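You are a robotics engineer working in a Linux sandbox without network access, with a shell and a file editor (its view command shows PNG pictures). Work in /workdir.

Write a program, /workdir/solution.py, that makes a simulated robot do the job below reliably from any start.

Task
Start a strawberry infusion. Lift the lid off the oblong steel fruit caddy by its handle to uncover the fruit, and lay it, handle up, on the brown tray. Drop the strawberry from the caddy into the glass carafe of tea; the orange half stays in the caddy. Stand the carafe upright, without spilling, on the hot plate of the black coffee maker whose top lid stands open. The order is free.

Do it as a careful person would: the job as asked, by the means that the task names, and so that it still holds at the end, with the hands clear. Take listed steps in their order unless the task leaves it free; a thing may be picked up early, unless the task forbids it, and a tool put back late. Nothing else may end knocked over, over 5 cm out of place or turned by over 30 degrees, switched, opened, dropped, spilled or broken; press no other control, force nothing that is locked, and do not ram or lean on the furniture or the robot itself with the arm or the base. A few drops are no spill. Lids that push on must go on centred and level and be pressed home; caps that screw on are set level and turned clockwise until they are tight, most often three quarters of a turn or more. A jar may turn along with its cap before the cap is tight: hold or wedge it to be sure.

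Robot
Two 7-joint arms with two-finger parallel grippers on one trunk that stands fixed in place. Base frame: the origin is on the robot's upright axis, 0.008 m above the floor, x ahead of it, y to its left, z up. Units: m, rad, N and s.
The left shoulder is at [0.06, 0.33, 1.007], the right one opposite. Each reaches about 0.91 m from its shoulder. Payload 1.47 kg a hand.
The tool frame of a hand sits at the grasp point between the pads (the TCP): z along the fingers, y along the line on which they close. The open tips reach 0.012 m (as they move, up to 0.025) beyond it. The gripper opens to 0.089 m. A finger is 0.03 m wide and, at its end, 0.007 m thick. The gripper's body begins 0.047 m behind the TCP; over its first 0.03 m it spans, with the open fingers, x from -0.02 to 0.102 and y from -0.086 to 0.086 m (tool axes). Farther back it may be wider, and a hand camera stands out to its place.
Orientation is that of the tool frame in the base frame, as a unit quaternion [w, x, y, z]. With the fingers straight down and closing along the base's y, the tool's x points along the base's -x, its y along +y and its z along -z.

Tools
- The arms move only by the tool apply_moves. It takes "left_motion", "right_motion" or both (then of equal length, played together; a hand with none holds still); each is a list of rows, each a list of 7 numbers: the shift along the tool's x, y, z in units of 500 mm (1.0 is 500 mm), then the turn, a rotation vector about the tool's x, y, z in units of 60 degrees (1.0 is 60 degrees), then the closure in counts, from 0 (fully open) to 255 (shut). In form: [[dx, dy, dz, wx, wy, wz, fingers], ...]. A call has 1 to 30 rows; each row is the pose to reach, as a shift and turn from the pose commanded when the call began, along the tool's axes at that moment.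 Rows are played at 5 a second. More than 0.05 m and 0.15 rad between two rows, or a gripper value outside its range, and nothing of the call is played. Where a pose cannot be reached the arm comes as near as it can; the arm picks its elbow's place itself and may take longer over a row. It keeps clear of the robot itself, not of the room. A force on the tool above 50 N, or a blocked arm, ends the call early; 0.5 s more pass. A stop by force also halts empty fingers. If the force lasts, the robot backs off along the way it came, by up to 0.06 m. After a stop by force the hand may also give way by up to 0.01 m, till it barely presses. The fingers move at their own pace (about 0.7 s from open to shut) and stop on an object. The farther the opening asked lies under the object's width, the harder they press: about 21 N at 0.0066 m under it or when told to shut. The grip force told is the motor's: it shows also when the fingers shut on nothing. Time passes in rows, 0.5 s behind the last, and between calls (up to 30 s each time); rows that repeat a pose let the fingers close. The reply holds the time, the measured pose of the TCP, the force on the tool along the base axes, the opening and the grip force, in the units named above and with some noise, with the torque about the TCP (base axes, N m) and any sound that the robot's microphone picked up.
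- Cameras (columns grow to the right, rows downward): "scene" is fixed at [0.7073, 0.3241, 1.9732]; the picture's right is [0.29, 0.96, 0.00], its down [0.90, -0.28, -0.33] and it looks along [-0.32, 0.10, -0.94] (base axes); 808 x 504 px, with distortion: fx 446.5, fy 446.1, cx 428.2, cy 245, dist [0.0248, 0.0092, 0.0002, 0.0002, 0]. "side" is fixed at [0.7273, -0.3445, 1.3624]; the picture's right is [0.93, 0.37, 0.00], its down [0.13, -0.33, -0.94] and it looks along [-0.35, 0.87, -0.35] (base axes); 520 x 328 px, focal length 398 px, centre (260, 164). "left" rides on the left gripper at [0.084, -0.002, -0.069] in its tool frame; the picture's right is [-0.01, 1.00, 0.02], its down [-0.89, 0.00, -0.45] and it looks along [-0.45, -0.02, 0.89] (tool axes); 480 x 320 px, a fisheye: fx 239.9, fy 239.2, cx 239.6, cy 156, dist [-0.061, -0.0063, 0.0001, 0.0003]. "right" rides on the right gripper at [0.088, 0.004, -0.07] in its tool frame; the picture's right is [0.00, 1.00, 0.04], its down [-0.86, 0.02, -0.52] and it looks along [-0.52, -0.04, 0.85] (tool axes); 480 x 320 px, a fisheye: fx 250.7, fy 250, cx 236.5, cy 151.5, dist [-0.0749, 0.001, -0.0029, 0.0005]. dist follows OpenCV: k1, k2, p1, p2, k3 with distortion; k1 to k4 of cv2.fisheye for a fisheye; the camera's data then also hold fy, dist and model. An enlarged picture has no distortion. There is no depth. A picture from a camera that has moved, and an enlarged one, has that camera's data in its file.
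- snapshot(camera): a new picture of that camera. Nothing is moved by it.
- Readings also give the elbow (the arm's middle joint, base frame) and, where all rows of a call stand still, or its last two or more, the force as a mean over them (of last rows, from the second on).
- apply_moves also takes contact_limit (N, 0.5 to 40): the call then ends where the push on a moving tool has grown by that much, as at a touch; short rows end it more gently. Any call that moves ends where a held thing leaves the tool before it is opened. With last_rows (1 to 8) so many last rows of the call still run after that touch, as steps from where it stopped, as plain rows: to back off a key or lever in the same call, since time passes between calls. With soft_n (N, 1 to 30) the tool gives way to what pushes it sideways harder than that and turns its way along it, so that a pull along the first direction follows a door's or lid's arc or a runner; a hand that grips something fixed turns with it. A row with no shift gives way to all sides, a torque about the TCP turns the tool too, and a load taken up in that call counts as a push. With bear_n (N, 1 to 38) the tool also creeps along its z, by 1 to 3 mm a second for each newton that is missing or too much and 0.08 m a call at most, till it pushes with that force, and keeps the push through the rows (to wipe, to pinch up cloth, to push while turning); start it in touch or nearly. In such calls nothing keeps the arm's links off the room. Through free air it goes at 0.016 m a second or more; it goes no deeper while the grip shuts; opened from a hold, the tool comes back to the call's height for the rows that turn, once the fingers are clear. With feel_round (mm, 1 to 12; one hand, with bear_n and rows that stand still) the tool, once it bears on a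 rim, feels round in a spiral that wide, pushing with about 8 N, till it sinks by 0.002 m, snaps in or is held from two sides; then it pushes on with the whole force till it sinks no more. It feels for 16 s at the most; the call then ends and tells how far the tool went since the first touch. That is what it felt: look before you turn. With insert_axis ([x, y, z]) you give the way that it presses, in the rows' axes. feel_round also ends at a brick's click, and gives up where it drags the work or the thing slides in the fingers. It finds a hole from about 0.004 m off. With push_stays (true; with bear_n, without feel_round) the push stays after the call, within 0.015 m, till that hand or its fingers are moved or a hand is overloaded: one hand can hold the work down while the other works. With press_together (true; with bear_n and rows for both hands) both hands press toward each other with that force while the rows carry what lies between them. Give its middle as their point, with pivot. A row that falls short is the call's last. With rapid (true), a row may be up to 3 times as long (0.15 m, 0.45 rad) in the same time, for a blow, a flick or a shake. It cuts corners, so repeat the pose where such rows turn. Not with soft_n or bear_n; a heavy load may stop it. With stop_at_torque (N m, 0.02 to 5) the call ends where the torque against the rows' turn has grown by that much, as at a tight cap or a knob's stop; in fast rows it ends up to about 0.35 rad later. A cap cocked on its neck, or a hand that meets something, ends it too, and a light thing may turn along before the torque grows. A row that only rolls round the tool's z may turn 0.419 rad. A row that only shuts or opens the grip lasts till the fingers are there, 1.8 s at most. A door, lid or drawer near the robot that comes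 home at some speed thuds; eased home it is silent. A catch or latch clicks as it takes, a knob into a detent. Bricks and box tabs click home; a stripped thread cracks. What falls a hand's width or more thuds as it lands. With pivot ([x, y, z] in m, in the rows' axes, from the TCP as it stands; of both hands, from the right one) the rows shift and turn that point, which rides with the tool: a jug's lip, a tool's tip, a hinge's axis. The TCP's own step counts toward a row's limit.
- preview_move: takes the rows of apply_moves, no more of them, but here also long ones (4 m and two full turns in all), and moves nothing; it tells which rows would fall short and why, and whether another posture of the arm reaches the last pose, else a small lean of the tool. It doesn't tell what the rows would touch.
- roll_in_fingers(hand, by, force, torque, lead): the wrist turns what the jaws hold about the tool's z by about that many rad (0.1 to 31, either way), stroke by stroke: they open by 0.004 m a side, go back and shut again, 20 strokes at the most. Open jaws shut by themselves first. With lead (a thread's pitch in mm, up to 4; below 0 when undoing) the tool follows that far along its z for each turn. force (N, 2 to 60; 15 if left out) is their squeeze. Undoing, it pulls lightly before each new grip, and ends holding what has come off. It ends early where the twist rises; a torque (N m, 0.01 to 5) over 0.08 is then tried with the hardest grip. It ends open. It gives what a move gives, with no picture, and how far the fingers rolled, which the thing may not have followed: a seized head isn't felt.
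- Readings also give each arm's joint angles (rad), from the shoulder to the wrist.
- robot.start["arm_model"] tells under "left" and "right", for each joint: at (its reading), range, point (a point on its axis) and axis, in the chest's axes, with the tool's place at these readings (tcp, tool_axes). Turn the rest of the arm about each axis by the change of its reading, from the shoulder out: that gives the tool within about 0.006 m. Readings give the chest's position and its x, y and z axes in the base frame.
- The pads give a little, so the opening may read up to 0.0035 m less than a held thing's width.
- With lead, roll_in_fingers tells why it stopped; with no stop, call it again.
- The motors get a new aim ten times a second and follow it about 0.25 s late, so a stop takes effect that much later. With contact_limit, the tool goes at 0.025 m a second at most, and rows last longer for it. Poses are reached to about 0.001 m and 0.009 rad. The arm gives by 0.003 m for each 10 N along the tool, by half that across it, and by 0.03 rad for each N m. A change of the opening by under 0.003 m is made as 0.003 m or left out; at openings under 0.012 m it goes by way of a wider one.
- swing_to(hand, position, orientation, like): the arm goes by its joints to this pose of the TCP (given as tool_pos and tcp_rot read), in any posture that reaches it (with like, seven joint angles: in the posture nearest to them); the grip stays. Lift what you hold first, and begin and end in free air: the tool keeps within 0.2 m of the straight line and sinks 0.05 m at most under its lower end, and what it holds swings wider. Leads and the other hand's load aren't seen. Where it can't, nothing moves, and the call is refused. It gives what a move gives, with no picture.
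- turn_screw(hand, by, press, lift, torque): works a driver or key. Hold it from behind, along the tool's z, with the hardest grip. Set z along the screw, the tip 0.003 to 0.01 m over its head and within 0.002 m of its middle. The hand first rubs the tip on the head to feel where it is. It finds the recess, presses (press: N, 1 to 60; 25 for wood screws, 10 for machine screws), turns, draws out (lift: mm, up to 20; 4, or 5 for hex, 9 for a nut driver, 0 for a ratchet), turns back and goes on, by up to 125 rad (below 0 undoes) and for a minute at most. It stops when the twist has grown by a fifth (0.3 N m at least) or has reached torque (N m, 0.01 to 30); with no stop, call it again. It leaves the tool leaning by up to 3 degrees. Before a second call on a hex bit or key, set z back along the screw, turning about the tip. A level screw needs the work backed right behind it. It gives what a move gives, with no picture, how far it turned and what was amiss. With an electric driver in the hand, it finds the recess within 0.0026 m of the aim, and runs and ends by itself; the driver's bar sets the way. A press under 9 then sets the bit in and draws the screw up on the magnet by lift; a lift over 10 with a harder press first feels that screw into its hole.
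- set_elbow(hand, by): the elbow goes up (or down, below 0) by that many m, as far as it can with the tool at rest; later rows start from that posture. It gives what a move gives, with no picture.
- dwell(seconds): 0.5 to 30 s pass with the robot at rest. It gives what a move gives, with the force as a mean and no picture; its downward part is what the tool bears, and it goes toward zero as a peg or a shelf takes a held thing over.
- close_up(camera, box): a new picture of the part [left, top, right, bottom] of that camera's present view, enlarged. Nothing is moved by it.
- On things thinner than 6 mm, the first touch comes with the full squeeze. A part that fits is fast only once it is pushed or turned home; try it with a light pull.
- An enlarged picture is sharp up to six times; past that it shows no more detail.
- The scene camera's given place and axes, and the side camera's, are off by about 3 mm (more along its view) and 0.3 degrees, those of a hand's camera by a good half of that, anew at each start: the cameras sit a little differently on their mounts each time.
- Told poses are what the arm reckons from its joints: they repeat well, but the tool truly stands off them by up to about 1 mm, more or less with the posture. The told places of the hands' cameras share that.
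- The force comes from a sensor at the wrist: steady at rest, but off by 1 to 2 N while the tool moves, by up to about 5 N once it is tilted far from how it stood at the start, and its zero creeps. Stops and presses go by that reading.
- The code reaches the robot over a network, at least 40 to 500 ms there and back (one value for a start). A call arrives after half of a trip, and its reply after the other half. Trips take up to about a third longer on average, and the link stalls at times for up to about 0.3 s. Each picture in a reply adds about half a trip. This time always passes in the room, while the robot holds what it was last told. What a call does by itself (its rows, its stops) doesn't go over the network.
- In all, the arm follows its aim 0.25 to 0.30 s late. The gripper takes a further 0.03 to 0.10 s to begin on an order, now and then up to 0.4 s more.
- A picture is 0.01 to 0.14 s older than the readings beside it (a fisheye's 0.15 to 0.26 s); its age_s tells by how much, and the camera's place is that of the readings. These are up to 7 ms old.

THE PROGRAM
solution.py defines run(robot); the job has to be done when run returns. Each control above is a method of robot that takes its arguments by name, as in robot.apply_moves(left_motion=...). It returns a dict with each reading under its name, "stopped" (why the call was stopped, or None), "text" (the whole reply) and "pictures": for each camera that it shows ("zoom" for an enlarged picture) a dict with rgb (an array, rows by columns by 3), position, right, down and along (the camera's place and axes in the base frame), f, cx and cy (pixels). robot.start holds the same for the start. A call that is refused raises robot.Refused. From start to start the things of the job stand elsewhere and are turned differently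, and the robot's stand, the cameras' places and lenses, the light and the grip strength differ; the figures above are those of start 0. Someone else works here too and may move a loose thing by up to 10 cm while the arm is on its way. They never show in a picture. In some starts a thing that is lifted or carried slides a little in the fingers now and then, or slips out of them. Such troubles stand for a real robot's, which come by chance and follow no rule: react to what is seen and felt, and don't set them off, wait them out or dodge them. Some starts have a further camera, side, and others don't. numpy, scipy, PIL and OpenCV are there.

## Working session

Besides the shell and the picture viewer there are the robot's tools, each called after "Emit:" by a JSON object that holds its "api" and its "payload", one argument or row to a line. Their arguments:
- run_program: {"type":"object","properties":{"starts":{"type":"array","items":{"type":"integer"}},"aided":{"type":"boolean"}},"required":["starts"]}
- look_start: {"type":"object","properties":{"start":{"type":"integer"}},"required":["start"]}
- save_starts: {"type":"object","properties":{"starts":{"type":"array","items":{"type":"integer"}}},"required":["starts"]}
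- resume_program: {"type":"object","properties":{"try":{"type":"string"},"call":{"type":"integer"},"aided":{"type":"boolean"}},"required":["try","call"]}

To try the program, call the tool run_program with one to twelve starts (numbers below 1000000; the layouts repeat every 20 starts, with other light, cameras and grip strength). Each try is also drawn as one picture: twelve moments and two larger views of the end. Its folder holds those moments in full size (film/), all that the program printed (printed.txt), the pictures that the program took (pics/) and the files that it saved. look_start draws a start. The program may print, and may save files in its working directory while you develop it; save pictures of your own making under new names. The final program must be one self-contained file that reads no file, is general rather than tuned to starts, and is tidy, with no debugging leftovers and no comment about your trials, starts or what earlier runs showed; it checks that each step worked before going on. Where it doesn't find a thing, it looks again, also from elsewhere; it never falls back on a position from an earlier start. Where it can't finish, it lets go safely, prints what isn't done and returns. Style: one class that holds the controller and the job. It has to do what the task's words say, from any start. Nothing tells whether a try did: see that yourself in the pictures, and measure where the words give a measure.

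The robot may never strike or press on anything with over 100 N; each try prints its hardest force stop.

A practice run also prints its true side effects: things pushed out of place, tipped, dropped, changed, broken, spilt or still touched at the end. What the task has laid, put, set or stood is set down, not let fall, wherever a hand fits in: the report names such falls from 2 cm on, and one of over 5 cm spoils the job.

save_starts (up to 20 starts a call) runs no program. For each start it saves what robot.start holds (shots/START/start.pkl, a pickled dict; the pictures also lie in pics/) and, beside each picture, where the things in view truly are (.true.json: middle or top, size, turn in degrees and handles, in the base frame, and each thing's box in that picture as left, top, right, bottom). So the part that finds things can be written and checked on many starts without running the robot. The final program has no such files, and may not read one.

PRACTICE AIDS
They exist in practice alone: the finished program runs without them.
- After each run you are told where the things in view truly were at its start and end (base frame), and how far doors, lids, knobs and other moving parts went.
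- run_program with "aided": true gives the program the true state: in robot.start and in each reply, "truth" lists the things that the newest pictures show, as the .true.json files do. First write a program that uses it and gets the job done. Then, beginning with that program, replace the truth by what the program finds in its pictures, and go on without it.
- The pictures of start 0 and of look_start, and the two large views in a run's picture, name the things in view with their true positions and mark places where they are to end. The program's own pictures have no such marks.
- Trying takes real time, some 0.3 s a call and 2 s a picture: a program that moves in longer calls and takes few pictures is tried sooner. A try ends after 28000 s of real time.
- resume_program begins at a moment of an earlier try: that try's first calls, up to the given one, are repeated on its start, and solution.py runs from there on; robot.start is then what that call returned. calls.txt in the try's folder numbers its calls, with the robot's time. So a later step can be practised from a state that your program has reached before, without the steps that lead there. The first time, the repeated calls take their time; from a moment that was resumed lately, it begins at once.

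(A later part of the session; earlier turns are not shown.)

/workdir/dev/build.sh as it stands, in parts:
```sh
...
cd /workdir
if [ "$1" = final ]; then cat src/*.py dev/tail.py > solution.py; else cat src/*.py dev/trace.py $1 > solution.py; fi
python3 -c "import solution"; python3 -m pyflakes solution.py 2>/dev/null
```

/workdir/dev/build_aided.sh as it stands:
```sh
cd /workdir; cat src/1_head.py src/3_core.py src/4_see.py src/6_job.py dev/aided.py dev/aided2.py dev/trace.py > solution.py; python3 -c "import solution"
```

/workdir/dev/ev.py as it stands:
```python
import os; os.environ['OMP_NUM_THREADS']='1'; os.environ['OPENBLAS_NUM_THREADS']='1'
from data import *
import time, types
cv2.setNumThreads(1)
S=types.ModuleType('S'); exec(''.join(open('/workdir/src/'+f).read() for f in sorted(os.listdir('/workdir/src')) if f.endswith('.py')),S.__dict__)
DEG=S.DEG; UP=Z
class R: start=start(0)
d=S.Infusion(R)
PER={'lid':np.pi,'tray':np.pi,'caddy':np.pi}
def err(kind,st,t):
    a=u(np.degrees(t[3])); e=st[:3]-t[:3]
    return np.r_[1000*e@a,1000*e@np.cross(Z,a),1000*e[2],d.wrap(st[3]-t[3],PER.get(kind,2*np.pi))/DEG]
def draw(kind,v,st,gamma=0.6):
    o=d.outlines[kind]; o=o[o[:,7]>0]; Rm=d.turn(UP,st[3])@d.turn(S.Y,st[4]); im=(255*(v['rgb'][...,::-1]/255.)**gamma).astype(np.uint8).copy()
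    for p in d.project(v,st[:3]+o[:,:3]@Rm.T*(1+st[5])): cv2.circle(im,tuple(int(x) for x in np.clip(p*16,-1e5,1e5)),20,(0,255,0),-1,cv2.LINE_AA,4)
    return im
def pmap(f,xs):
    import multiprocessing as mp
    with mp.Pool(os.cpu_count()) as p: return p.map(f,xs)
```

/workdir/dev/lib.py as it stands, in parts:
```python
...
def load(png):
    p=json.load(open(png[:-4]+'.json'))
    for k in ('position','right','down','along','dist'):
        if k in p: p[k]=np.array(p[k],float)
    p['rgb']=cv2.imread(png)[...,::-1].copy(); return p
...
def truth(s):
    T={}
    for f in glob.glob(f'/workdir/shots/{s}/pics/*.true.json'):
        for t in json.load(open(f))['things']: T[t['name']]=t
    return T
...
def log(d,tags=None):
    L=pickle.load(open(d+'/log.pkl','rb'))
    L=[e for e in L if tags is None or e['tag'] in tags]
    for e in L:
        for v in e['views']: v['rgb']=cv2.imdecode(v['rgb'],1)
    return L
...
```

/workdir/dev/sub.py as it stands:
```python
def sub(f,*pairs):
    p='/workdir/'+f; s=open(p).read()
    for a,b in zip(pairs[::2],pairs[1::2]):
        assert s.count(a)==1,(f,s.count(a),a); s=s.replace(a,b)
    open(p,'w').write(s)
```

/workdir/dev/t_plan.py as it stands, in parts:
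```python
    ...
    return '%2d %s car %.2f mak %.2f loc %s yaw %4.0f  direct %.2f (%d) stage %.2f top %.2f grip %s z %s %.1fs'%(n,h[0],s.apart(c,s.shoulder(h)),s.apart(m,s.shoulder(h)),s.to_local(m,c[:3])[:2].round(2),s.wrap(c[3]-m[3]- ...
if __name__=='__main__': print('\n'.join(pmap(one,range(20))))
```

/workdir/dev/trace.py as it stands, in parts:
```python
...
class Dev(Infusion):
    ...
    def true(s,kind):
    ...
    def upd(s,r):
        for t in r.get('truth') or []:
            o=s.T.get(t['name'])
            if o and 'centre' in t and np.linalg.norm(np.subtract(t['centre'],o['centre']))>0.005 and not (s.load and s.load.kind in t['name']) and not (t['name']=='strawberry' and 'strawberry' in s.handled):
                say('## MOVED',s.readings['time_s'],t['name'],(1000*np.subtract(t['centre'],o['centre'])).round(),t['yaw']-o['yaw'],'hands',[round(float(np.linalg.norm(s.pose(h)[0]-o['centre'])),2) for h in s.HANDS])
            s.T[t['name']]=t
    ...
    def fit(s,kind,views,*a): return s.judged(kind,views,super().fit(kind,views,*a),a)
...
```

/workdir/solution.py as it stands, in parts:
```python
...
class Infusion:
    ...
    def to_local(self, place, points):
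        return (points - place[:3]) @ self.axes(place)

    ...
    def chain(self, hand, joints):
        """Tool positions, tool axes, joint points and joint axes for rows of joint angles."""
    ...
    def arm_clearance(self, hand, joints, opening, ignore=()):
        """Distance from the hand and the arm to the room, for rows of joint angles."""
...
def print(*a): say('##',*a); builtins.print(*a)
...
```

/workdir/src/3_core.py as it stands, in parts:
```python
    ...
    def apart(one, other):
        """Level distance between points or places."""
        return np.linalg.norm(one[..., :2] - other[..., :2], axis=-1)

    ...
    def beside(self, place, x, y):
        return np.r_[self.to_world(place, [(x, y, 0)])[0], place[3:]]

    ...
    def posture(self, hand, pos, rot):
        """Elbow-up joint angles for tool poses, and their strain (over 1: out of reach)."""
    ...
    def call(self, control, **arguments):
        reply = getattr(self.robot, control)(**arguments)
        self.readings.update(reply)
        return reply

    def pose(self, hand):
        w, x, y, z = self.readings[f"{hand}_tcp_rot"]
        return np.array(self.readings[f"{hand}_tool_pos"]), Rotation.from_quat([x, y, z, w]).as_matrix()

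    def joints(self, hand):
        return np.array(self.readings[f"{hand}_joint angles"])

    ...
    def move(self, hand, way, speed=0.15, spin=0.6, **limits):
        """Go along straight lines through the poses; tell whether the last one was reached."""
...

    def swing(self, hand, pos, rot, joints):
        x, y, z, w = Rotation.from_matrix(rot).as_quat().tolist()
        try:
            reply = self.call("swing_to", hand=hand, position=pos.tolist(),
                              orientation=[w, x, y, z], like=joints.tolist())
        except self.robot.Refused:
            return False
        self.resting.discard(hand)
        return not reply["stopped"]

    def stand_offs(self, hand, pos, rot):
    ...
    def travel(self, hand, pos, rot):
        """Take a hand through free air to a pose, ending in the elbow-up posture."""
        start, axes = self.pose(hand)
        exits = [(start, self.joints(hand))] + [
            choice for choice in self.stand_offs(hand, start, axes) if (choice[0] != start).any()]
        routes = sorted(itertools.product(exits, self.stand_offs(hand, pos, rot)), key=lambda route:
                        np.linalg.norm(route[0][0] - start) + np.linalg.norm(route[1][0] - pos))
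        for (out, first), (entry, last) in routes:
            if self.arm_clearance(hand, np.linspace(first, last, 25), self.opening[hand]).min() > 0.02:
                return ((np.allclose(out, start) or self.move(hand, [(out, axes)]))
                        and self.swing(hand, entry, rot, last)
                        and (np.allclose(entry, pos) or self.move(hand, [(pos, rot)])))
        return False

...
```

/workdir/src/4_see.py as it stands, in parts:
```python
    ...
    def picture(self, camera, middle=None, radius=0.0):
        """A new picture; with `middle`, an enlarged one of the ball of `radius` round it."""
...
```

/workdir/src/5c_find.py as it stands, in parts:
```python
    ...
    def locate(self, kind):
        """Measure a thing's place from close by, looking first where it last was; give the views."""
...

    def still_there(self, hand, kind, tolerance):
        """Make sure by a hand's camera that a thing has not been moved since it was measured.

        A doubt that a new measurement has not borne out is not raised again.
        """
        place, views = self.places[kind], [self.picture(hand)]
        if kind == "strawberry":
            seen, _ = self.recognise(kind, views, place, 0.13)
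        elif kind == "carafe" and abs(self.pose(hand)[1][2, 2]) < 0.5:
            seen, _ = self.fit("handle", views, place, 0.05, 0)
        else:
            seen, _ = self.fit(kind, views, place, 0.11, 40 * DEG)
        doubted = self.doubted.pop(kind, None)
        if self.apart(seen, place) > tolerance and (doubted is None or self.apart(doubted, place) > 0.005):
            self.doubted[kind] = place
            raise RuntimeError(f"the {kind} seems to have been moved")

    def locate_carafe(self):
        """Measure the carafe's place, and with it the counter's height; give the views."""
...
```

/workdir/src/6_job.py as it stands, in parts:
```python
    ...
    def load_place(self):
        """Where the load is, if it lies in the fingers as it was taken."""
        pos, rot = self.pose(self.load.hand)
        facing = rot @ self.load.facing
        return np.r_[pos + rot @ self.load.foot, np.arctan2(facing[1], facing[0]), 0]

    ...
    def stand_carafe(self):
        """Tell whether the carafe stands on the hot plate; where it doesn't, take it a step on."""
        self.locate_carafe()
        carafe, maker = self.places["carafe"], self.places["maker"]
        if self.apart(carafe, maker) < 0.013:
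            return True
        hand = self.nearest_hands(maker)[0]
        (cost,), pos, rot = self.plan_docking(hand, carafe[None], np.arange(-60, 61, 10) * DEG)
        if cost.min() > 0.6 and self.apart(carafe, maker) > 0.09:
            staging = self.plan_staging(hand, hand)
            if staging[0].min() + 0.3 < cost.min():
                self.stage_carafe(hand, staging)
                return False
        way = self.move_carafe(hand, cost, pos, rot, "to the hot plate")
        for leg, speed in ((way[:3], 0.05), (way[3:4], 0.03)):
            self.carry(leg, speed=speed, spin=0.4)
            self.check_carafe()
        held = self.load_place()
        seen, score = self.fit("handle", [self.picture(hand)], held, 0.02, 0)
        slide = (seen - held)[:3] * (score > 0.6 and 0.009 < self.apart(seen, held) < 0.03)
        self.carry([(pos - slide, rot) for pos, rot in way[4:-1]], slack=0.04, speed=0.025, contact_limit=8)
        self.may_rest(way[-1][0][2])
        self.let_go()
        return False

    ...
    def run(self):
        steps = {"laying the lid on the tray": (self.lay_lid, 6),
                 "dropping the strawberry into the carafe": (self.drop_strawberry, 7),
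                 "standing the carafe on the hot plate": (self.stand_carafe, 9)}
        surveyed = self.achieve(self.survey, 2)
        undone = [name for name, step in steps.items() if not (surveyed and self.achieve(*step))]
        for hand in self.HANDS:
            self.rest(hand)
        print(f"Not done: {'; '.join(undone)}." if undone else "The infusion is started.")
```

```bash
cd /workdir; cp /tmp/keep_solution.py solution.py; cat dev/data.py | head -40; cd dev; cat > t_sw.py <<'EOF'
from ev import *
L=pickle.load(open('/workdir/runs/032_start36/log.pkl','rb'))
e=L[-1]; d.places=e['places']; d.fixtures=e['fixtures']; d.counter=e['counter']
print(d.places,d.fixtures)
q0=e['joints']['left']; q1=np.array([-0.45, 0.426, 0.009, 1.066, 0.045, 1.246, 0.492])
Q=np.linspace(q0,q1,25); p,R,_,_=d.chain('left',Q)
c=d.arm_clearance('left',Q,0.026)
a,b=p[0],p[-1]; u_=(b-a)/np.linalg.norm(b-a)
for x,cc in zip(p,c): print(x.round(3),round(cc,3),'dev',round(np.linalg.norm(np.cross(x-a,u_)),3), d.to_local(d.places['maker'],x).round(3))
EOF
python3 t_sw.py
```

```text
from lib import *
import functools, os
DIRS=sorted(glob.glob('/workdir/runs/009_*')+glob.glob('/workdir/runs/010_*')+glob.glob('/workdir/runs/015_*'))
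def entries(tags,dirs=None):
    for d in dirs or DIRS:
        for e in log(d,tags): e['dir']=d.split('start')[-1]; yield e
{'maker': array([0.4037, 0.8376, 0.8508, 0.7127, 0.    ]), 'carafe': array([ 0.1111,  0.7308,  0.8513, -2.7033,  0.    ]), 'lid': array([0.7358, 0.6093, 0.8582, 0.7753, 0.    ]), 'caddy': array([0.5065, 0.394 , 0.8474, 1.0165, 0.    ]), 'tray': array([0.7356, 0.6075, 0.8508, 0.777 , 0.    ])} [('out of view', array([1.1165, 0.3301, 0.86  , 0.7804, 0.    ])), ('shut maker', array([0.2212, 0.9733, 0.86  , 0.7536, 0.    ]))]
[-0.124  0.567  1.257] 0.247 dev 0.0 [-0.576  0.14   0.406]
[-0.114  0.595  1.256] 0.246 dev 0.027 [-0.55   0.155  0.405]
[-0.101  0.622  1.255] 0.245 dev 0.054 [-0.522  0.167  0.404]
[-0.084  0.649  1.254] 0.243 dev 0.08 [-0.493  0.176  0.403]
[-0.065  0.675  1.252] 0.241 dev 0.104 [-0.461  0.183  0.402]
[-0.043  0.699  1.251] 0.227 dev 0.128 [-0.428  0.187  0.4  ]
[-0.018  0.722  1.248] 0.194 dev 0.149 [-0.394  0.188  0.398]
[0.01  0.743 1.246] 0.161 dev 0.169 [-0.359  0.186  0.395]
[0.041 0.762 1.243] 0.129 dev 0.186 [-0.324  0.18   0.392]
[0.074 0.779 1.24 ] 0.106 dev 0.201 [-0.288  0.171  0.389]
[0.11  0.792 1.237] 0.082 dev 0.213 [-0.252  0.158  0.386]
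[0.147 0.803 1.233] 0.052 dev 0.222 [-0.217  0.142  0.382]
[0.186 0.811 1.229] 0.036 dev 0.227 [-0.182  0.122  0.378]
[0.227 0.815 1.225] 0.031 dev 0.229 [-0.149  0.098  0.374]
[0.268 0.815 1.22 ] 0.045 dev 0.227 [-0.117  0.071  0.369]
[0.311 0.812 1.215] 0.046 dev 0.222 [-0.087  0.041  0.365]
[0.354 0.805 1.21 ] 0.04 dev 0.213 [-0.059  0.008  0.359]
[0.397 0.794 1.205] 0.034 dev 0.2 [-0.034 -0.029  0.354]
[0.44  0.779 1.199] 0.028 dev 0.183 [-0.011 -0.068  0.348]
[0.482 0.76  1.193] 0.03 dev 0.161 [ 0.009 -0.11   0.342]
[0.523 0.737 1.187] 0.059 dev 0.137 [ 0.025 -0.154  0.336]
[0.563 0.711 1.18 ] 0.072 dev 0.108 [ 0.038 -0.2    0.33 ]
[0.601 0.68  1.174] 0.118 dev 0.075 [ 0.047 -0.248  0.323]
[0.637 0.646 1.167] 0.165 dev 0.039 [ 0.051 -0.297  0.316]
[0.671 0.609 1.159] 0.18 dev 0.0 [ 0.052 -0.348  0.309]
```

View /workdir/runs/032_start36/film/11_137s.png

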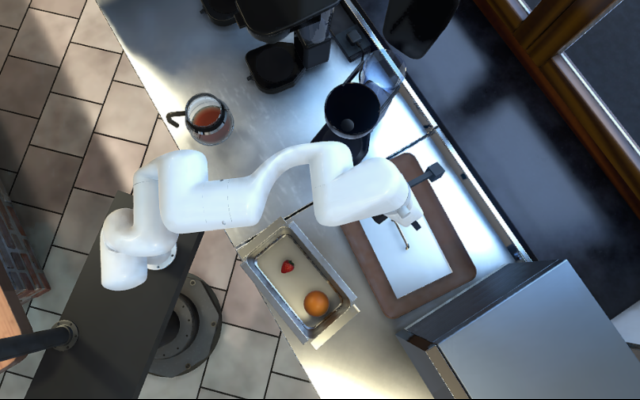

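```bash
cd /workdir; cat > solution.py <<'EOF'
import numpy as np
def run(robot):
    A=dict(position=[-0.123,0.568,1.257],orientation=[0,0.442,0.897,0],like=[-2.2,-0.38,0,1.55,0,1.97,0])
    B=dict(position=[0.6706,0.6094,1.1595],orientation=[0.029,0.873,0.444,0.2],like=[-0.45,0.426,0.0,1.066,0.045,1.246,0.492])
    robot.swing_to(hand='left',**A)
    robot.swing_to(hand='right',position=[0.3392,-0.4399,1.257],orientation=[-0.003,0.983,-0.184,0.001],like=[-0.363,-0.384,-0.01,1.552,0.002,1.972,-0.003])
    t=robot.apply_moves(left_motion=[[0,0,0,0,0,0,180]])['time_s']
    for i in range(6):
        for P in (B,A):
            r=robot.swing_to(hand='left',**P)
            dt=r['time_s']-t
            s=robot.snapshot(camera='scene'); t=s['time_s']
            m=[x['centre'] for x in s.get('truth') or [] if x['name'].startswith('front coffee maker')]
            print(round(dt,2),r['stopped'],r['left_joint angles'],m, r['text'][:150].replace('\n',' | ') if i==0 else '')
EOF
```

```text
(no output)
```

Emit:
{"api": "run_program", "payload": {
  "starts": [36],
  "aided": true
}}

```text
start 36: the program crashed; ended at 12 s after 5 calls; force stops 0; side effects: none; picture: runs/034_start36/film.png
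truly, at the start (base frame, m): pan lid middle [0.506, 0.394, 0.967], turned 58.0 degrees; serving tray middle [0.736, 0.612, 0.859], turned 135.0 degrees; coffee carafe middle [0.09, 0.721, 0.918], turned 25.0 degrees; front coffee maker hot plate top [0.404, 0.837, 0.884], turned -49.0 degrees
truly, at the end (base frame, m): pan lid middle [0.506, 0.394, 0.967], turned 58.0 degrees; serving tray middle [0.736, 0.612, 0.859], turned 135.0 degrees; coffee carafe middle [0.09, 0.721, 0.918], turned 25.0 degrees; front coffee maker hot plate top [0.404, 0.837, 0.884], turned -49.0 degrees; food pan middle [0.507, 0.387, 0.9], turned 59.0 degrees; front coffee maker lid middle [0.559, 0.975, 1.276], turned to 100.0 degrees (shut 0.0, open 100.0); front coffee maker middle [0.442, 0.871, 0.994], turned -49.0 degrees
truly, parts that move: front coffee maker lid turns from 0 (shut) to 100 (open) degrees: 100 at the start, 100 to 100 on the way, 100 at the end
Traceback (most recent call last):
  File "solution.py", line 12, in run
    s=robot.snapshot(camera='scene'); t=s['time_s']
                                        ~^^^^^^^^^^
KeyError: 'time_s'
```

```bash
cd /workdir; sed -i "s/t=s\['time_s'\]/t=robot.dwell(seconds=0.5)['time_s']/" solution.py
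```

```text
(no output)
```

Emit:
{"api": "run_program", "payload": {
  "starts": [36],
  "aided": true
}}

```text
start 36: the program crashed; ended at 13 s after 6 calls; force stops 0; side effects: none; picture: runs/035_start36/film.png
truly, at the start (base frame, m): pan lid middle [0.506, 0.394, 0.967], turned 58.0 degrees; serving tray middle [0.736, 0.612, 0.859], turned 135.0 degrees; coffee carafe middle [0.09, 0.721, 0.918], turned 25.0 degrees; front coffee maker hot plate top [0.404, 0.837, 0.884], turned -49.0 degrees
truly, at the end (base frame, m): pan lid middle [0.506, 0.394, 0.967], turned 58.0 degrees; serving tray middle [0.736, 0.612, 0.859], turned 135.0 degrees; coffee carafe middle [0.09, 0.721, 0.918], turned 25.0 degrees; front coffee maker hot plate top [0.404, 0.837, 0.884], turned -49.0 degrees; food pan middle [0.507, 0.387, 0.9], turned 59.0 degrees; front coffee maker lid middle [0.559, 0.975, 1.276], turned to 100.0 degrees (shut 0.0, open 100.0); front coffee maker middle [0.442, 0.871, 0.994], turned -49.0 degrees
truly, parts that move: front coffee maker lid turns from 0 (shut) to 100 (open) degrees: 100 at the start, 100 to 100 on the way, 100 at the end
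Traceback (most recent call last):
  File "solution.py", line 13, in run
    m=[x['centre'] for x in s.get('truth') or [] if x['name'].startswith('front coffee maker')]
       ~^^^^^^^^^^
KeyError: 'centre'
```

```bash
cd /workdir; sed -i "s/x\['centre'\] for/x.get('top') for/; s/startswith('front coffee maker')/startswith('front coffee maker hot')/" solution.py
```

```text
(no output)
```

Emit:
{"api": "run_program", "payload": {
  "starts": [36],
  "aided": true
}}

```text
start 36: the program ran to its end; ended at 59 s after 39 calls; force stops 0; side effects: none; picture: runs/036_start36/film.png
truly, at the start (base frame, m): pan lid middle [0.506, 0.394, 0.967], turned 58.0 degrees; serving tray middle [0.736, 0.612, 0.859], turned 135.0 degrees; coffee carafe middle [0.09, 0.721, 0.918], turned 25.0 degrees; front coffee maker hot plate top [0.404, 0.837, 0.884], turned -49.0 degrees
truly, at the end (base frame, m): pan lid middle [0.506, 0.394, 0.967], turned 58.0 degrees; serving tray middle [0.736, 0.612, 0.859], turned 135.0 degrees; coffee carafe middle [0.09, 0.721, 0.918], turned 25.0 degrees; front coffee maker hot plate top [0.404, 0.837, 0.884], turned -49.0 degrees
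truly, parts that move: front coffee maker lid turns from 0 (shut) to 100 (open) degrees: 100 at the start, 100 to 100 on the way, 100 at the end
3.5 None [-0.445, 0.428, -0.002, 1.066, 0.052, 1.243, 0.489] [[0.404, 0.837, 0.884]] time_s: 12.5 | left_tool_pos: [0.6706, 0.6102, 1.1595] | left_tcp_rot: [0.03, 0.872, 0.445, 0.201] | left_contact_force: [-0.1, -1.2, -0.5] | left_torque: [0.
2.8 None [-2.128, -0.384, -0.063, 1.555, -0.023, 1.969, 0.028] [[0.404, 0.837, 0.884]] time_s: 16.5 | left_tool_pos: [-0.1234, 0.5685, 1.2564] | left_tcp_rot: [0.0, 0.442, 0.897, 0.001] | left_contact_force: [0.0, -0.1, -0.2] | left_torque: [0.0
2.7 None [-0.468, 0.431, 0.035, 1.061, 0.033, 1.25, 0.496] [[0.404, 0.837, 0.884]] 
2.8 None [-2.126, -0.386, -0.063, 1.555, -0.024, 1.969, 0.035] [[0.404, 0.837, 0.884]] 
3.5 None [-0.447, 0.424, 0.002, 1.072, 0.047, 1.239, 0.489] [[0.404, 0.837, 0.884]] 
3.6 None [-2.124, -0.386, -0.063, 1.555, -0.024, 1.97, 0.033] [[0.404, 0.837, 0.884]] 
2.7 None [-0.447, 0.431, 0.007, 1.059, 0.038, 1.248, 0.496] [[0.404, 0.837, 0.884]] 
2.7 None [-2.131, -0.386, -0.058, 1.552, -0.026, 1.972, 0.028] [[0.404, 0.837, 0.884]] 
2.8 None [-0.457, 0.433, 0.023, 1.056, 0.035, 1.251, 0.501] [[0.404, 0.837, 0.884]] 
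2.6 None [-2.126, -0.384, -0.065, 1.553, -0.026, 1.974, 0.033] [[0.404, 0.837, 0.884]] 
2.8 None [-0.459, 0.426, 0.023, 1.07, 0.035, 1.241, 0.496] [[0.404, 0.837, 0.884]] 
2.7 None [-2.126, -0.391, -0.065, 1.559, -0.024, 1.969, 0.031] [[0.404, 0.837, 0.884]]
```

```bash
cd /workdir/dev; python3 - <<'EOF'
from sub import sub
sub('src/3_core.py','''    def swing(self, hand, pos, rot, joints):
        x, y, z, w = Rotation.from_matrix(rot).as_quat().tolist()
        try:
            reply = self.call("swing_to", hand=hand, position=pos.tolist(),
                              orientation=[w, x, y, z], like=joints.tolist())
        except self.robot.Refused:
            return False
        self.resting.discard(hand)
        return not reply["stopped"]
''','''    def swing(self, hand, line):
        """Go along 25 rows of joint angles, in legs so straight that the arm takes no way of its own."""
        path, axes, _, _ = self.chain(hand, line)
        for stride in (24, 12, 8, 6, 4):
            knots = np.arange(0, 25, stride)
            stray = path - np.transpose([np.interp(range(25), knots, part[knots]) for part in path.T])
            if np.linalg.norm(stray, axis=1).max() < 0.12 and stray[:, 2].min() > -0.035:
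                break
        self.resting.discard(hand)
        for knot in knots[1:]:
            x, y, z, w = Rotation.from_matrix(axes[knot]).as_quat().tolist()
            try:
                if self.call("swing_to", hand=hand, position=path[knot].tolist(),
                             orientation=[w, x, y, z], like=line[knot].tolist())["stopped"]:
                    return False
            except self.robot.Refused:
                if knot == knots[-1]:
                    return False
        return True

    def may_swing(self, hand, line):
        """Tell whether rows of joint angles leave room round the arm, the more the farther from the ends."""
        path = self.chain(hand, line)[0]
        from_ends = np.linalg.norm(path[:, None] - path[[0, -1]], axis=2).min(1)
        return (self.arm_clearance(hand, line, self.opening[hand]) > np.clip(0.3 * from_ends, 0.02, 0.08)).all()
''','''            if self.arm_clearance(hand, np.linspace(first, last, 25), self.opening[hand]).min() > 0.02:
                return ((np.allclose(out, start) or self.move(hand, [(out, axes)]))
                        and self.swing(hand, entry, rot, last)
''','''            line = np.linspace(first, last, 25)
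            if self.may_swing(hand, line):
                return ((np.allclose(out, start) or self.move(hand, [(out, axes)]))
                        and self.swing(hand, line)
''')
sub('src/6_job.py','''        self.locate_carafe()
        carafe, maker = self.places["carafe"], self.places["maker"]
        if self.apart(carafe, maker) < 0.013:''','''        if self.apart(self.places["carafe"], self.places["maker"]) > 0.09:
            self.locate("maker")
        self.locate_carafe()
        carafe, maker = self.places["carafe"], self.places["maker"]
        if self.apart(carafe, maker) < 0.013:''','''        held = self.load_place()
        seen, score = self.fit("handle"''','''        self.still_there("scene", "maker", 0.02)
        held = self.load_place()
        seen, score = self.fit("handle"''')
sub('src/5c_find.py','''    def still_there(self, hand, kind, tolerance):
        """Make sure by a hand's camera that''','''    def still_there(self, camera, kind, tolerance):
        """Make sure by a new picture that''','''self.places[kind], [self.picture(hand)]''','''self.places[kind], [self.picture(camera)]''','''abs(self.pose(hand)[1][2, 2]) < 0.5''','''abs(self.pose(camera)[1][2, 2]) < 0.5''')
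sub('dev/trace.py',"t['yaw']-o['yaw']","t.get('yaw',0)-o.get('yaw',0)")
EOF
cat lib.py | head -60; cat x3.py; cat build.sh; ls ../shots | tr '\n' ' '
```

```text
import numpy as np, cv2, json, pickle, glob, sys
sys.path.insert(0,'/workdir'); sys.path.insert(0,'/workdir/dev')
from mont import mont
np.set_printoptions(precision=4,suppress=True,linewidth=200)
def load(png):
    p=json.load(open(png[:-4]+'.json'))
    for k in ('position','right','down','along','dist'):
        if k in p: p[k]=np.array(p[k],float)
    p['rgb']=cv2.imread(png)[...,::-1].copy(); return p
def project(p,X):
    d=np.asarray(X,float)-p['position']
    x,y,z=d@p['right'],d@p['down'],d@p['along']
    k=p.get('dist')
    if p.get('model')=='fisheye':
        r=np.hypot(x,y)+1e-12; t=np.arctan2(r,z); t2=t*t
        s=t*(1+t2*(k[0]+t2*(k[1]+t2*(k[2]+t2*k[3]))))/r; u,v=x*s,y*s
    else:
        u,v=x/z,y/z
        if k is not None:
            r2=u*u+v*v; s=1+r2*(k[0]+r2*(k[1]+r2*k[4]))
            u,v=u*s+2*k[2]*u*v+k[3]*(r2+2*u*u),v*s+k[2]*(r2+2*v*v)+2*k[3]*u*v
    return np.stack([p['cx']+p['f']*u,p['cy']+p.get('fy',p['f'])*v],-1)
def rect(p,o,a,b,ar,br,res,off=0.5):
    A=np.arange(ar[0],ar[1],res);B=np.arange(br[1],br[0],-res)
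    X=np.array(o)+A[None,:,None]*np.array(a)+B[:,None,None]*np.array(b)
    uv=(project(p,X)-off).astype(np.float32)
    return cv2.remap(p['rgb'],uv[...,0],uv[...,1],cv2.INTER_LINEAR)
def grid(im,ar,br,res,step=0.02,gamma=0.6):
    im=(255*(im/255.)**gamma).astype(np.uint8)[...,::-1].copy(); o=im.copy()
    for v in np.arange(np.ceil(ar[0]/step),ar[1]/step)*step:
        x=int(round((v-ar[0])/res)); cv2.line(o,(x,0),(x,im.shape[0]),(0,255,0),1)
    for v in np.arange(np.ceil(br[0]/step),br[1]/step)*step:
        y=int(round((br[1]-v)/res)); cv2.line(o,(0,y),(im.shape[1],y),(0,255,0),1)
    im=cv2.addWeighted(im,0.75,o,0.25,0)
    for v in np.arange(np.ceil(ar[0]/step),ar[1]/step)*step:
        cv2.putText(im,'%d'%round(v*1000),(int(round((v-ar[0])/res))+1,im.shape[0]-3),0,0.35,(0,0,255),1)
    for v in np.arange(np.ceil(br[0]/step),br[1]/step)*step:
        cv2.putText(im,'%d'%round(v*1000),(1,int(round((br[1]-v)/res))-1),0,0.35,(0,0,255),1)
    return im
def truth(s):
    T={}
    for f in glob.glob(f'/workdir/shots/{s}/pics/*.true.json'):
        for t in json.load(open(f))['things']: T[t['name']]=t
    return T
def start(s): return pickle.load(open(f'/workdir/shots/{s}/start.pkl','rb'))
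def u(deg): return np.array([np.cos(np.radians(deg)),np.sin(np.radians(deg)),0])
Z=np.array([0,0,1.])
def log(d,tags=None):
    L=pickle.load(open(d+'/log.pkl','rb'))
    L=[e for e in L if tags is None or e['tag'] in tags]
    for e in L:
        for v in e['views']: v['rgb']=cv2.imdecode(v['rgb'],1)
    return L
def true(T,kind):
    t=T[{'maker':'front coffee maker hot plate','lid':'pan lid','tray':'serving tray','carafe':'coffee carafe','caddy':'food pan','orange':'orange half','strawberry':'strawberry'}[kind]]
    a=np.radians(t['yaw'])
    if kind=='maker': return np.r_[np.array(t['top'])-0.034*Z,a+np.pi/2]
    p=np.array(t['centre']); p[2]=t['foot_top_z'][0]
    if kind=='carafe': a+=np.pi; p-=0.023*u(np.degrees(a))
    if kind=='tray': a-=np.pi/2
class Dev(Dev):
    def carry(s,way,*a,**k):
        s.did=getattr(s,'did',set()); l=s.load; rg=np.random.default_rng(int(s.readings['time_s']*10))
        part=None
        if l.kind not in s.did:
            if l.kind=='lid' and len(way)>8: n=rg.integers(1,8); part=way[:n]
            if l.kind=='strawberry' and k.get('speed')==.12:
                n=rg.uniform(.1,.85); p,R=s.pose(l.hand); part=[(p+n*(way[0][0]-p),R)]
            if l.kind=='carafe' and k.get('speed')==.07: n=2; part=way[:n]
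        if part:
            s.did.add(l.kind); super().carry(part,*a,**k); o=s.opening[l.hand]; print('test drop',l.kind,n)
            s.set_fingers(l.hand,s.gap(l.hand)+.005); s.set_fingers(l.hand,o); way=part[-1:]
        super().carry(way,*a,**k)
# build.sh [final | extra dev file]
cd /workdir
if [ "$1" = final ]; then cat src/*.py dev/tail.py > solution.py; else cat src/*.py dev/trace.py $1 > solution.py; fi
python3 -c "import solution"; python3 -m pyflakes solution.py 2>/dev/null
0 1 10 11 12 13 14 15 16 17 18 19 2 3 4 5 6 7 8 9 
```

```bash
cd /workdir/dev; cat > t_kin.py <<'EOF'
from ev import *
import io, contextlib
class Fake(S.Infusion):
    def __init__(s,n):
        class R:
            start=start(n%20)
            class Refused(Exception): pass
        super().__init__(R); s.random=np.random.default_rng(n); T=truth(n%20); rg=np.random.default_rng(n)
        s.T={k:np.r_[true(T,k),0] for k in ('maker','lid','tray','carafe')}
        s.T['caddy']=s.T['lid']-(0,0,.1,0,0)
        sg=rg.choice([-1,1])
        s.T['strawberry']=s.beside(s.T['caddy'],rg.uniform(-.02,.02),sg*.05)+(0,0,.005,rg.uniform(0,6),0); s.T['orange']=s.beside(s.T['caddy'],0,-sg*.07)+(0,0,.005,0,0)
        far=np.sign(s.to_local(s.T['maker'],s.T['tray'][:3])[1]); s.shut=s.beside(s.T['maker'],-.04,-far*.225)
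        s.q={h:np.array(R.start[h+'_joint angles']) for h in s.HANDS}; s.sw=[]; s.fail=0; s.inn=False
    def joints(s,h): return s.q[h]
    def pose(s,h): p,R,_,_=s.chain(h,s.q[h][None]); return p[0],S.Rotation.from_matrix(R[0]).as_matrix()
    def call(s,c,**k):
        if c=='swing_to':
            h=k['hand']; L=np.linspace(s.q[h],k['like'],25); keep=s.places,s.fixtures
            s.places=s.T; s.fixtures=[('shut maker',s.shut)]; c=s.arm_clearance(h,L,s.opening[h]); s.places,s.fixtures=keep
            p=s.chain(h,L)[0]
            s.sw.append((len(s.places),np.linalg.norm(p[0]-p[-1]),c[8:17].min(),np.linalg.norm(p-np.linspace(p[0],p[-1],25),axis=1).max())); s.q[h]=np.array(k['like'])
        return {'stopped':None}
    def travel(s,*a):
        r=super().travel(*a); s.fail+=not r; return r
    def rest(s,h):
        super().rest(h)
        if h not in s.resting: print('NOREST',h)
    def move(s,h,way,**k):
        s.resting.discard(h)
        if len(way): s.q[h]=s.posture(h,way[-1][0][None],way[-1][1][None])[0][0]
        return True
    def picture(s,*a): return None
    def calibrate(s,h): pass
    def recognise(s,k,*a): return s.T[k].copy(),1
    def fit(s,k,v,g,*a):
        if k=='shut maker': return s.shut,float(s.apart(g,s.shut)<.1)
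        return g,1
    def fit_orange(s,*a): return s.T['orange'],1
    def strawberry_in_tea(s,v): return 1
    def in_reach(s,*a): return True
    def steady_force(s,h): return np.zeros(3)
    def holding(s): return True
    def check_carafe(s): pass
    def pinch(s,h): pass
    def feel_to(s,h,p,R,speed=0.02):
        s.move(h,[(p-(0.016*R[:,2] if speed<.01 else 0),R)]); return 0
    def set_down(s):
        p,R=s.pose(s.load.hand); s.move(s.load.hand,[(np.r_[p[:2],s.load.height],R)])
    def release(s):
        k=s.load.kind; super().release(); s.T[k]=s.places[k].copy()
def one(n):
    f=Fake(n); o=io.StringIO(); t=time.process_time()
    with contextlib.redirect_stdout(o): f.run()
    w=np.array(f.sw); i=w[:,0]==0; lg=(w[:,1]>.25)&~i
    return '%d swings %d (init %d, room %.3f) travel fails %d long room %.3f stray %.3f cpu %.0f %s'%(n,len(w),i.sum(),w[i,2].min(),f.fail,w[lg,2].min(),w[:,3].max(),time.process_time()-t,o.getvalue().replace('\n',' ').replace('The infusion is started.','ok'))
if __name__=='__main__':
    for x in pmap(one,range(int(sys.argv[1]),int(sys.argv[2]))): print(x)
EOF
python3 t_kin.py 0 20
```

```text
multiprocessing.pool.RemoteTraceback: 
"""
Traceback (most recent call last):
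  File "/workdir/dev/t_kin.py", line 53, in one
    f=Fake(n); o=io.StringIO(); t=time.process_time()
  File "/workdir/dev/t_kin.py", line 8, in __init__
    super().__init__(R); s.random=np.random.default_rng(n); T=truth(n%20); rg=np.random.default_rng(n)
    ~~~~~~~~~~~~~~~~^^^
  File "<string>", line 78, in __init__
  File "<string>", line 427, in in_tool_frame
  File "/workdir/dev/t_kin.py", line 16, in pose
    def pose(s,h): p,R,_,_=s.chain(h,s.q[h][None]); return p[0],S.Rotation.from_matrix(R[0]).as_matrix()
                                     ^^^
AttributeError: 'Fake' object has no attribute 'q'
"""

The above exception was the direct cause of the following exception:

Traceback (most recent call last):
  File "/workdir/dev/t_kin.py", line 58, in <module>
    for x in pmap(one,range(int(sys.argv[1]),int(sys.argv[2]))): print(x)
             ~~~~^^^^^^^^^^^^^^^^^^^^^^^^^^^^^^^^^^^^^^^^^^^^^^
  File "/workdir/dev/ev.py", line 19, in pmap
    with mp.Pool(os.cpu_count()) as p: return p.map(f,xs)
                                              ~~~~~^^^^^^
AttributeError: 'Fake' object has no attribute 'q'
```

```bash
cd /workdir/dev; sed -i "s/^        super().__init__(R); s.random/        s.q={h:np.array(R.start[h+'_joint angles']) for h in s.HANDS}; super().__init__(R); s.random/" t_kin.py; python3 t_kin.py 0 20 2>&1 | tail -30
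```

```text
0 swings 42 (init 3, room 0.185) travel fails 0 long room 0.059 stray 0.105 cpu 8 ok 
1 swings 52 (init 2, room 0.241) travel fails 0 long room 0.081 stray 0.120 cpu 9 ok 
2 swings 49 (init 2, room 0.228) travel fails 0 long room 0.078 stray 0.113 cpu 6 ok 
3 swings 47 (init 2, room 0.246) travel fails 0 long room 0.092 stray 0.107 cpu 7 ok 
4 swings 50 (init 2, room 0.236) travel fails 0 long room 0.084 stray 0.113 cpu 7 ok 
5 swings 40 (init 2, room 0.248) travel fails 0 long room 0.083 stray 0.116 cpu 8 ok 
6 swings 39 (init 3, room 0.177) travel fails 0 long room 0.056 stray 0.119 cpu 8 ok 
7 swings 50 (init 2, room 0.260) travel fails 0 long room 0.085 stray 0.119 cpu 7 ok 
8 swings 48 (init 2, room 0.228) travel fails 0 long room 0.088 stray 0.120 cpu 7 ok 
9 swings 35 (init 2, room 0.240) travel fails 1 long room 0.063 stray 0.109 cpu 8 ok 
10 swings 40 (init 2, room 0.238) travel fails 0 long room 0.077 stray 0.119 cpu 7 ok 
11 swings 47 (init 2, room 0.224) travel fails 0 long room 0.076 stray 0.119 cpu 7 ok 
12 swings 43 (init 2, room 0.238) travel fails 1 long room 0.080 stray 0.119 cpu 6 ok 
13 swings 50 (init 3, room 0.271) travel fails 1 long room 0.059 stray 0.119 cpu 7 ok 
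14 swings 33 (init 2, room 0.217) travel fails 0 long room 0.063 stray 0.113 cpu 7 ok 
15 swings 48 (init 2, room 0.226) travel fails 0 long room 0.065 stray 0.108 cpu 7 ok 
16 swings 40 (init 2, room 0.238) travel fails 1 long room 0.077 stray 0.119 cpu 8 ok 
17 swings 33 (init 3, room 0.221) travel fails 0 long room 0.066 stray 0.117 cpu 5 ok 
18 swings 45 (init 2, room 0.254) travel fails 0 long room 0.085 stray 0.109 cpu 7 ok 
19 swings 35 (init 3, room 0.250) travel fails 0 long room 0.077 stray 0.093 cpu 6 ok 
```

```bash
cd /workdir/dev; python3 t_kin.py 20 120 2>&1 | awk '{ if ($NF!="ok" || NF>18 || $10>1) print }' | cut -c1-300; cd ..; cat src/5_fit.py src/5b_fruit.py; awk 'length>110 {print FILENAME": "FNR": "length}' src/*.py
```

```text
33 swings 50 (init 3, room 0.271) travel fails 2 long room 0.061 stray 0.119 cpu 7 NOREST right ok 
69 swings 55 (init 2, room 0.240) travel fails 9 long room 0.069 stray 0.109 cpu 16 Trouble: the left arm cannot get to the work. Trouble: the left arm cannot get to the work. Trouble: the left arm cannot get to the work. Trouble: the left arm cannot get to the work. ok 
73 swings 48 (init 3, room 0.271) travel fails 2 long room 0.062 stray 0.119 cpu 7 NOREST right ok 
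89 swings 41 (init 2, room 0.240) travel fails 3 long room 0.054 stray 0.109 cpu 10 Trouble: the left arm cannot get to the work. ok 
93 swings 48 (init 3, room 0.271) travel fails 2 long room 0.058 stray 0.119 cpu 7 NOREST right ok 
109 swings 46 (init 2, room 0.240) travel fails 5 long room 0.073 stray 0.109 cpu 13 Trouble: the left arm cannot get to the work. Trouble: the left arm cannot get to the work. ok 
    # ------------------------------------------------------------------ fitting outlines

    @staticmethod
    def stroke(corners, count, edge=0.0, dark=0.0, red=0.0, busy=0.0, tube=0.0):
        """Samples along a line: position, direction, offset to a tube's side, and cue weights."""
        corners = np.array(corners, float)
        run = np.r_[0, np.cumsum(np.linalg.norm(np.diff(corners, axis=0), axis=1))]
        stations = (np.arange(count) + 0.5) * run[-1] / count
        here, ahead = (np.transpose([np.interp(stations + lead, run, column) for column in corners.T])
                       for lead in (0, 0.001))
        sides = [-tube, tube] if tube else [0]
        weights = np.array([edge, dark, red, busy]) / count / len(sides)
        return np.vstack([np.c_[here, ahead - here, np.tile([side, *weights], (count, 1))]
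                          for side in sides])

    def oblong(self, half_x, half_y, radius, height, middle=0.0):
        """A level rectangle with rounded corners, as a closed line."""
        quarters = [radius * self.heading(np.linspace(0, 90, 10) * DEG + index * 90 * DEG)
                    + (middle + sign_x * (half_x - radius), sign_y * (half_y - radius), height)
                    for index, (sign_x, sign_y) in enumerate([(1, 1), (-1, 1), (-1, -1), (1, -1)])]
        return np.vstack([*quarters, quarters[0][0]])

    def draw_outlines(self):
        """What each kind of thing looks like: its edges, and where it is dark or reddish."""
        stroke, oblong = self.stroke, self.oblong

        def ring(radius, height):
            return oblong(radius, radius, radius, height)

        flank = np.array([(.08, .042, .03), (.03, .0745, .03), (-.04, .0745, .03), (-.058, .069, .03),
                          (-.069, .057, .03), (-.073, .04, .03)])
        base = [stroke(ring(.058, .034), 36, edge=.3), stroke(ring(.045, .034), 8, dark=.3),
                stroke([*flank, *flank[::-1] * (1, -1, 1)], 40, edge=.3),
                stroke([(0, .11, 0), (-.13, .09, 0), (-.13, -.09, 0), (0, -.11, 0)], 8, dark=-.3)]
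        handle = [(.056, 0, .122), (.089, 0, .122), (.097, 0, .118), (.101, 0, .111),
                  (.107, 0, .080), (.098, 0, .039)]
        bar = [(0, -.0475, .008), (0, -.0475, .024), (0, -.040, self.LID_BAR),
               (0, .040, self.LID_BAR), (0, .0475, .024), (0, .0475, .008)]
        finger = np.array([(-.014, .0444, -.024), (-.014, .0444, .011), (.014, .0444, .011),
                           (.014, .0515, .011), (.014, .0535, -.024)])
        outlines = {
            "fingers": [stroke(finger * (1, side, 1), 50, edge=.5) for side in (-1, 1)],
            "maker": base + [stroke(ring(.065, .286), 36, edge=.7), stroke(ring(.05, .286), 8, dark=.3),
                             stroke(ring(.051, .286) + .13 * X, 24, edge=.3),
                             stroke(ring(.03, .286) + .13 * X, 8, dark=-.3)]
            + [stroke([(.045, y, .279), (.11, y, .279)], 4, edge=.08, tube=.005) for y in (-.052, .052)],
            "shut maker": base + [stroke(oblong(.11, .04, 0, .31, .046), 8, dark=.2)],
            "carafe": [stroke(ring(self.RIM_RADIUS, self.RIM_HEIGHT), 36, edge=.3),
                       stroke(ring(.050, .106), 30, edge=.2), stroke(ring(.049, .116), 12, dark=.2),
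                       stroke(handle, 16, edge=.5, tube=.0064), stroke(handle, 8, dark=.2),
                       stroke(ring(.085, .09), 10, dark=-.4), stroke(ring(.025, .05), 8, red=.3),
                       stroke(ring(.10, .05), 8, red=-.3)],
            "handle": [stroke(handle, 36, edge=1, tube=.0064), stroke(handle, 12, dark=.4)],
            "lid": [stroke(oblong(*self.LID_HALF, 0, .004), 80, edge=.6),
                    stroke(bar, 20, edge=.4, tube=.004), stroke(bar, 15, busy=.5),
                    stroke(oblong(.045, .085, .03, .006), 20, busy=-.5)],
            "caddy": [stroke(oblong(.072, .137, .022, self.CADDY_HEIGHT), 70, edge=.6),
                      stroke(oblong(.090, .160, 0, self.CADDY_HEIGHT), 60, edge=.4)],
            "tray": [stroke(oblong(*self.TRAY_HALF, .03, .018), 90, edge=1),
                     stroke(oblong(*self.TRAY_HALF - .02, 0, .01), 16, red=.5),
                     stroke(oblong(*self.TRAY_HALF + .025, 0, .01), 16, red=-.5)],
        }
        return {kind: np.vstack(strokes) for kind, strokes in outlines.items()}

    @staticmethod
    def cues(view, blur):
        """A picture as edge directions at doubled angles, darkness and redness, blurred by pixels."""
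        def smooth(image, sigma):
            return cv2.GaussianBlur(image, (0, 0), sigma)

        known = view.setdefault("cues", {})
        if not known:
            rgb = smooth(view["rgb"].astype(np.float32), 1.0)
            dx, dy = (cv2.Sobel(np.log(rgb + 15), -1, *order) / 8 for order in ((1, 0), (0, 1)))
            xx, yy, xy = (dx * dx).mean(2), (dy * dy).mean(2), (dx * dy).mean(2)
            edges = np.dstack([xx - yy, 2 * xy]) / (smooth(xx + yy, 2.5) + 1e-4)[..., None] / 2
            red, green = rgb[..., 0], rgb[..., 1]
            tints = [np.log(110 / (rgb.max(2) + 1)) / 1.5, 7 * (red - green) / (red + green + 20),
                     1 - 1 / (1 + smooth(xx + yy, 1.0) / 6e-4)]
            known[0] = np.dstack([edges - smooth(edges, 4), *np.clip(tints, 0, 1)])
            known["ridges"] = known[0].copy()
            known["ridges"][..., :2] *= ((known[0][..., :2] * edges).sum(2) > 0.04)[..., None]
        blur = int(blur)
        if blur not in known:
            gain = np.hypot(1, blur)
            known[blur] = smooth(known["ridges"], blur) * np.float32([gain, gain, 1, 1, 1])
        return known[blur]

    def match(self, outline, views, states, slack):
        """How well an outline lies on the views in each state (x, y, z, yaw, tilt, growth)."""
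        scores = np.zeros(len(states))
        for view, first in itertools.product(views, range(0, len(states), 2000)):
            part = states[first:first + 2000]
            turns = self.axes(part).swapaxes(1, 2)
            points = part[:, None, :3] + outline[:, :3] @ turns * (1 + part[:, 5, None, None])
            pixels = self.project(view, points)
            along = self.unit(self.project(view, points + outline[:, 3:6] @ turns) - pixels)
            zoom = view["f"] / np.linalg.norm(points - view["position"], axis=-1)
            pixels += (zoom * outline[:, 6])[..., None] * along[..., ::-1] * (-1, 1)
            field = self.cues(view, slack * view["f"] / np.linalg.norm(
                states[:, :3].mean(0) + outline[:, 2].mean() * UP - view["position"]))
            seen = cv2.remap(field, pixels.astype(np.float32), None, cv2.INTER_LINEAR)
            x, y = along[..., 0], along[..., 1]
            edge = np.clip(seen[..., 0] * (y * y - x * x) - seen[..., 1] * 2 * x * y, -1, 1)
            scores[first:first + 2000] += edge @ outline[:, 7] + np.tensordot(seen[..., 2:], outline[:, 8:])
        return scores / len(views)

    def fit(self, kind, views, guess, reach, swivel, loose=(0, 0, 0)):
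        """The best place and score of a thing within `reach` and `swivel` of a guess.

        `loose` tells how far off its height, tilt and size may be.
        """
        outline = self.outlines[kind]
        lever = np.hypot(outline[:, 0], outline[:, 1]).max()
        steps, yaws = (np.arange(-(span // step), span // step + 1) * step
                       for span, step in ((reach, 0.014), (swivel, max(swivel / 12.1, 9.9 * DEG))))
        grid = np.stack(np.meshgrid(steps, steps, 0, yaws, 0, 0), -1).reshape(-1, 6)
        states = grid[np.hypot(grid[:, 0], grid[:, 1]) <= reach] + np.r_[guess, 0]
        if len(states) > 5000:
            states = states[np.argsort(self.match(outline[::5], views, states, 0.008))[-5000:]]
        states = states[np.argsort(-self.match(outline, views, states, 0.007))]
        seeds = []
        while len(states) and len(seeds) < 12:
            seeds.append(states[0])
            states = states[np.abs((states - states[0]) * (1, 1, 0, lever, 0, 0)).max(1) > 0.02]
        seeds = np.array(seeds)
        spread = np.array([0.008, 0.008, loose[0], min(0.01 / lever, swivel), *loose[1:]])
        for slack, keep in ((0.005, 6), (0.0025, 3), (0.0012, 2), (0.0005, 1)):
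            shape = np.tile(np.diag(spread * slack / 0.005), (len(seeds), 1, 1))
            for _ in range(6):
                tries = seeds[:, None] + self.random.normal(size=(len(seeds), 80, shape.shape[1])) @ shape
                scores = self.match(outline, views, tries.reshape(-1, 6), slack).reshape(len(seeds), -1)
                elite = np.take_along_axis(tries, np.argsort(scores)[:, -12:, None], 1)
                seeds, shape = elite.mean(1), (elite - seeds[:, None]) / 12 ** 0.5
            scores = self.match(outline, views, seeds, max(slack, 0.001))
            seeds = seeds[np.argsort(-scores)[:keep]]
        return seeds[0, :5], scores.max()

    # ------------------------------------------------------------------ finding fruit

    def tints(self, view, centre, reach):
        """A level millimetre grid round a point, and how red and how yellow it shows in a view."""
        logs = np.log(cv2.GaussianBlur(view["rgb"].astype(np.float32), (0, 0), 1.0) + 8)
        tints = -np.diff(logs, axis=2)
        tints -= np.median(tints[logs[..., 1] >= np.percentile(logs[..., 1], 35)], 0)
        steps = np.arange(-reach, reach, 0.001)
        grid = centre[:3] + np.concatenate(np.meshgrid(steps, steps, 0), -1)
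        seen = cv2.remap(tints, self.project(view, grid).astype(np.float32), None, cv2.INTER_LINEAR)
        return grid, seen[..., 0], seen[..., 1]

    @staticmethod
    def blob(grid, mask, radius):
        """The point at which a mask is most like a lone disc, and how like it is (up to 1)."""
        steps = np.arange(-round(1800 * radius), round(1800 * radius) + 1) / 1000
        distance = np.hypot(*np.meshgrid(steps, steps)) / radius
        disc, surround = distance < 1, (distance > 1.3) & (distance < 1.8)
        likeness = cv2.filter2D(mask.astype(np.float32), -1, disc / disc.sum() - surround / surround.sum())
        return grid.reshape(-1, 3)[likeness.argmax()], likeness.max()

    def fit_strawberry(self, views, foot, reach):
        """Place, with the yaw toward its leaves, and score of the strawberry outside the carafe."""
        flesh = leaves = 0
        for view in views:
            grid, red, yellow = self.tints(view, foot[:3] + self.BERRY[2] * UP, reach)
            to_tea = self.places["carafe"][:3] + 0.04 * UP - view["position"]
            clear = np.linalg.norm(np.cross(self.unit(grid - view["position"]), to_tea), axis=-1) > 0.065
            flesh += clear * (red - 0.7 * np.maximum(yellow, 0) > 0.5) / len(views)
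            leaves += (yellow - red > 0.3) * (red < 0)
        middle, score = self.blob(grid, flesh, self.BERRY[2])
        near = np.linalg.norm(grid - middle, axis=-1) < 1.3 * self.BERRY[0]
        body = grid[near & (flesh >= 0.5)][:, :2] - middle[:2]
        if len(body) < 50:
            return np.r_[foot[:3], 0, 0], 0.0
        hull = cv2.moments(cv2.convexHull(np.float32(1000 * body)))
        middle = middle + np.array([hull["m10"], hull["m01"], 0]) / max(hull["m00"], 1) / 1000
        stalk = (grid - middle)[near].T @ leaves[near]
        return np.r_[middle[:2], foot[2], np.arctan2(stalk[1], stalk[0]), 0], score

    def fit_orange(self, views, foot, reach):
        peel = 0
        for view in views:
            grid, red, yellow = self.tints(view, foot[:3] + 0.015 * UP, reach)
            peel += (red > 0.25) * (yellow > np.maximum(0.35, 0.7 * red)) / len(views)
        middle, score = self.blob(grid, peel, 0.034)
        return np.r_[middle[:2], foot[2], 0, 0], score

    def strawberry_in_tea(self, view):
        """How clearly a view shows a spot in the tea that is pinker than the tea (up to 1)."""
        middle = self.places["carafe"][:3] + 0.035 * UP
        grid, red, yellow = self.tints(view, middle, 0.08)
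        tea = (np.linalg.norm(grid - middle, axis=-1) < 0.06) & (red > 0.5)
        if not tea.any():
            return 0.0
        amber = yellow + 0.3 * red
        return self.blob(grid, tea & (amber < np.median(amber[tea]) - 0.2), 0.010)[1]

src/3_core.py: 107: 111
src/3_core.py: 300: 112
src/6_job.py: 201: 111
src/6_job.py: 223: 120
```

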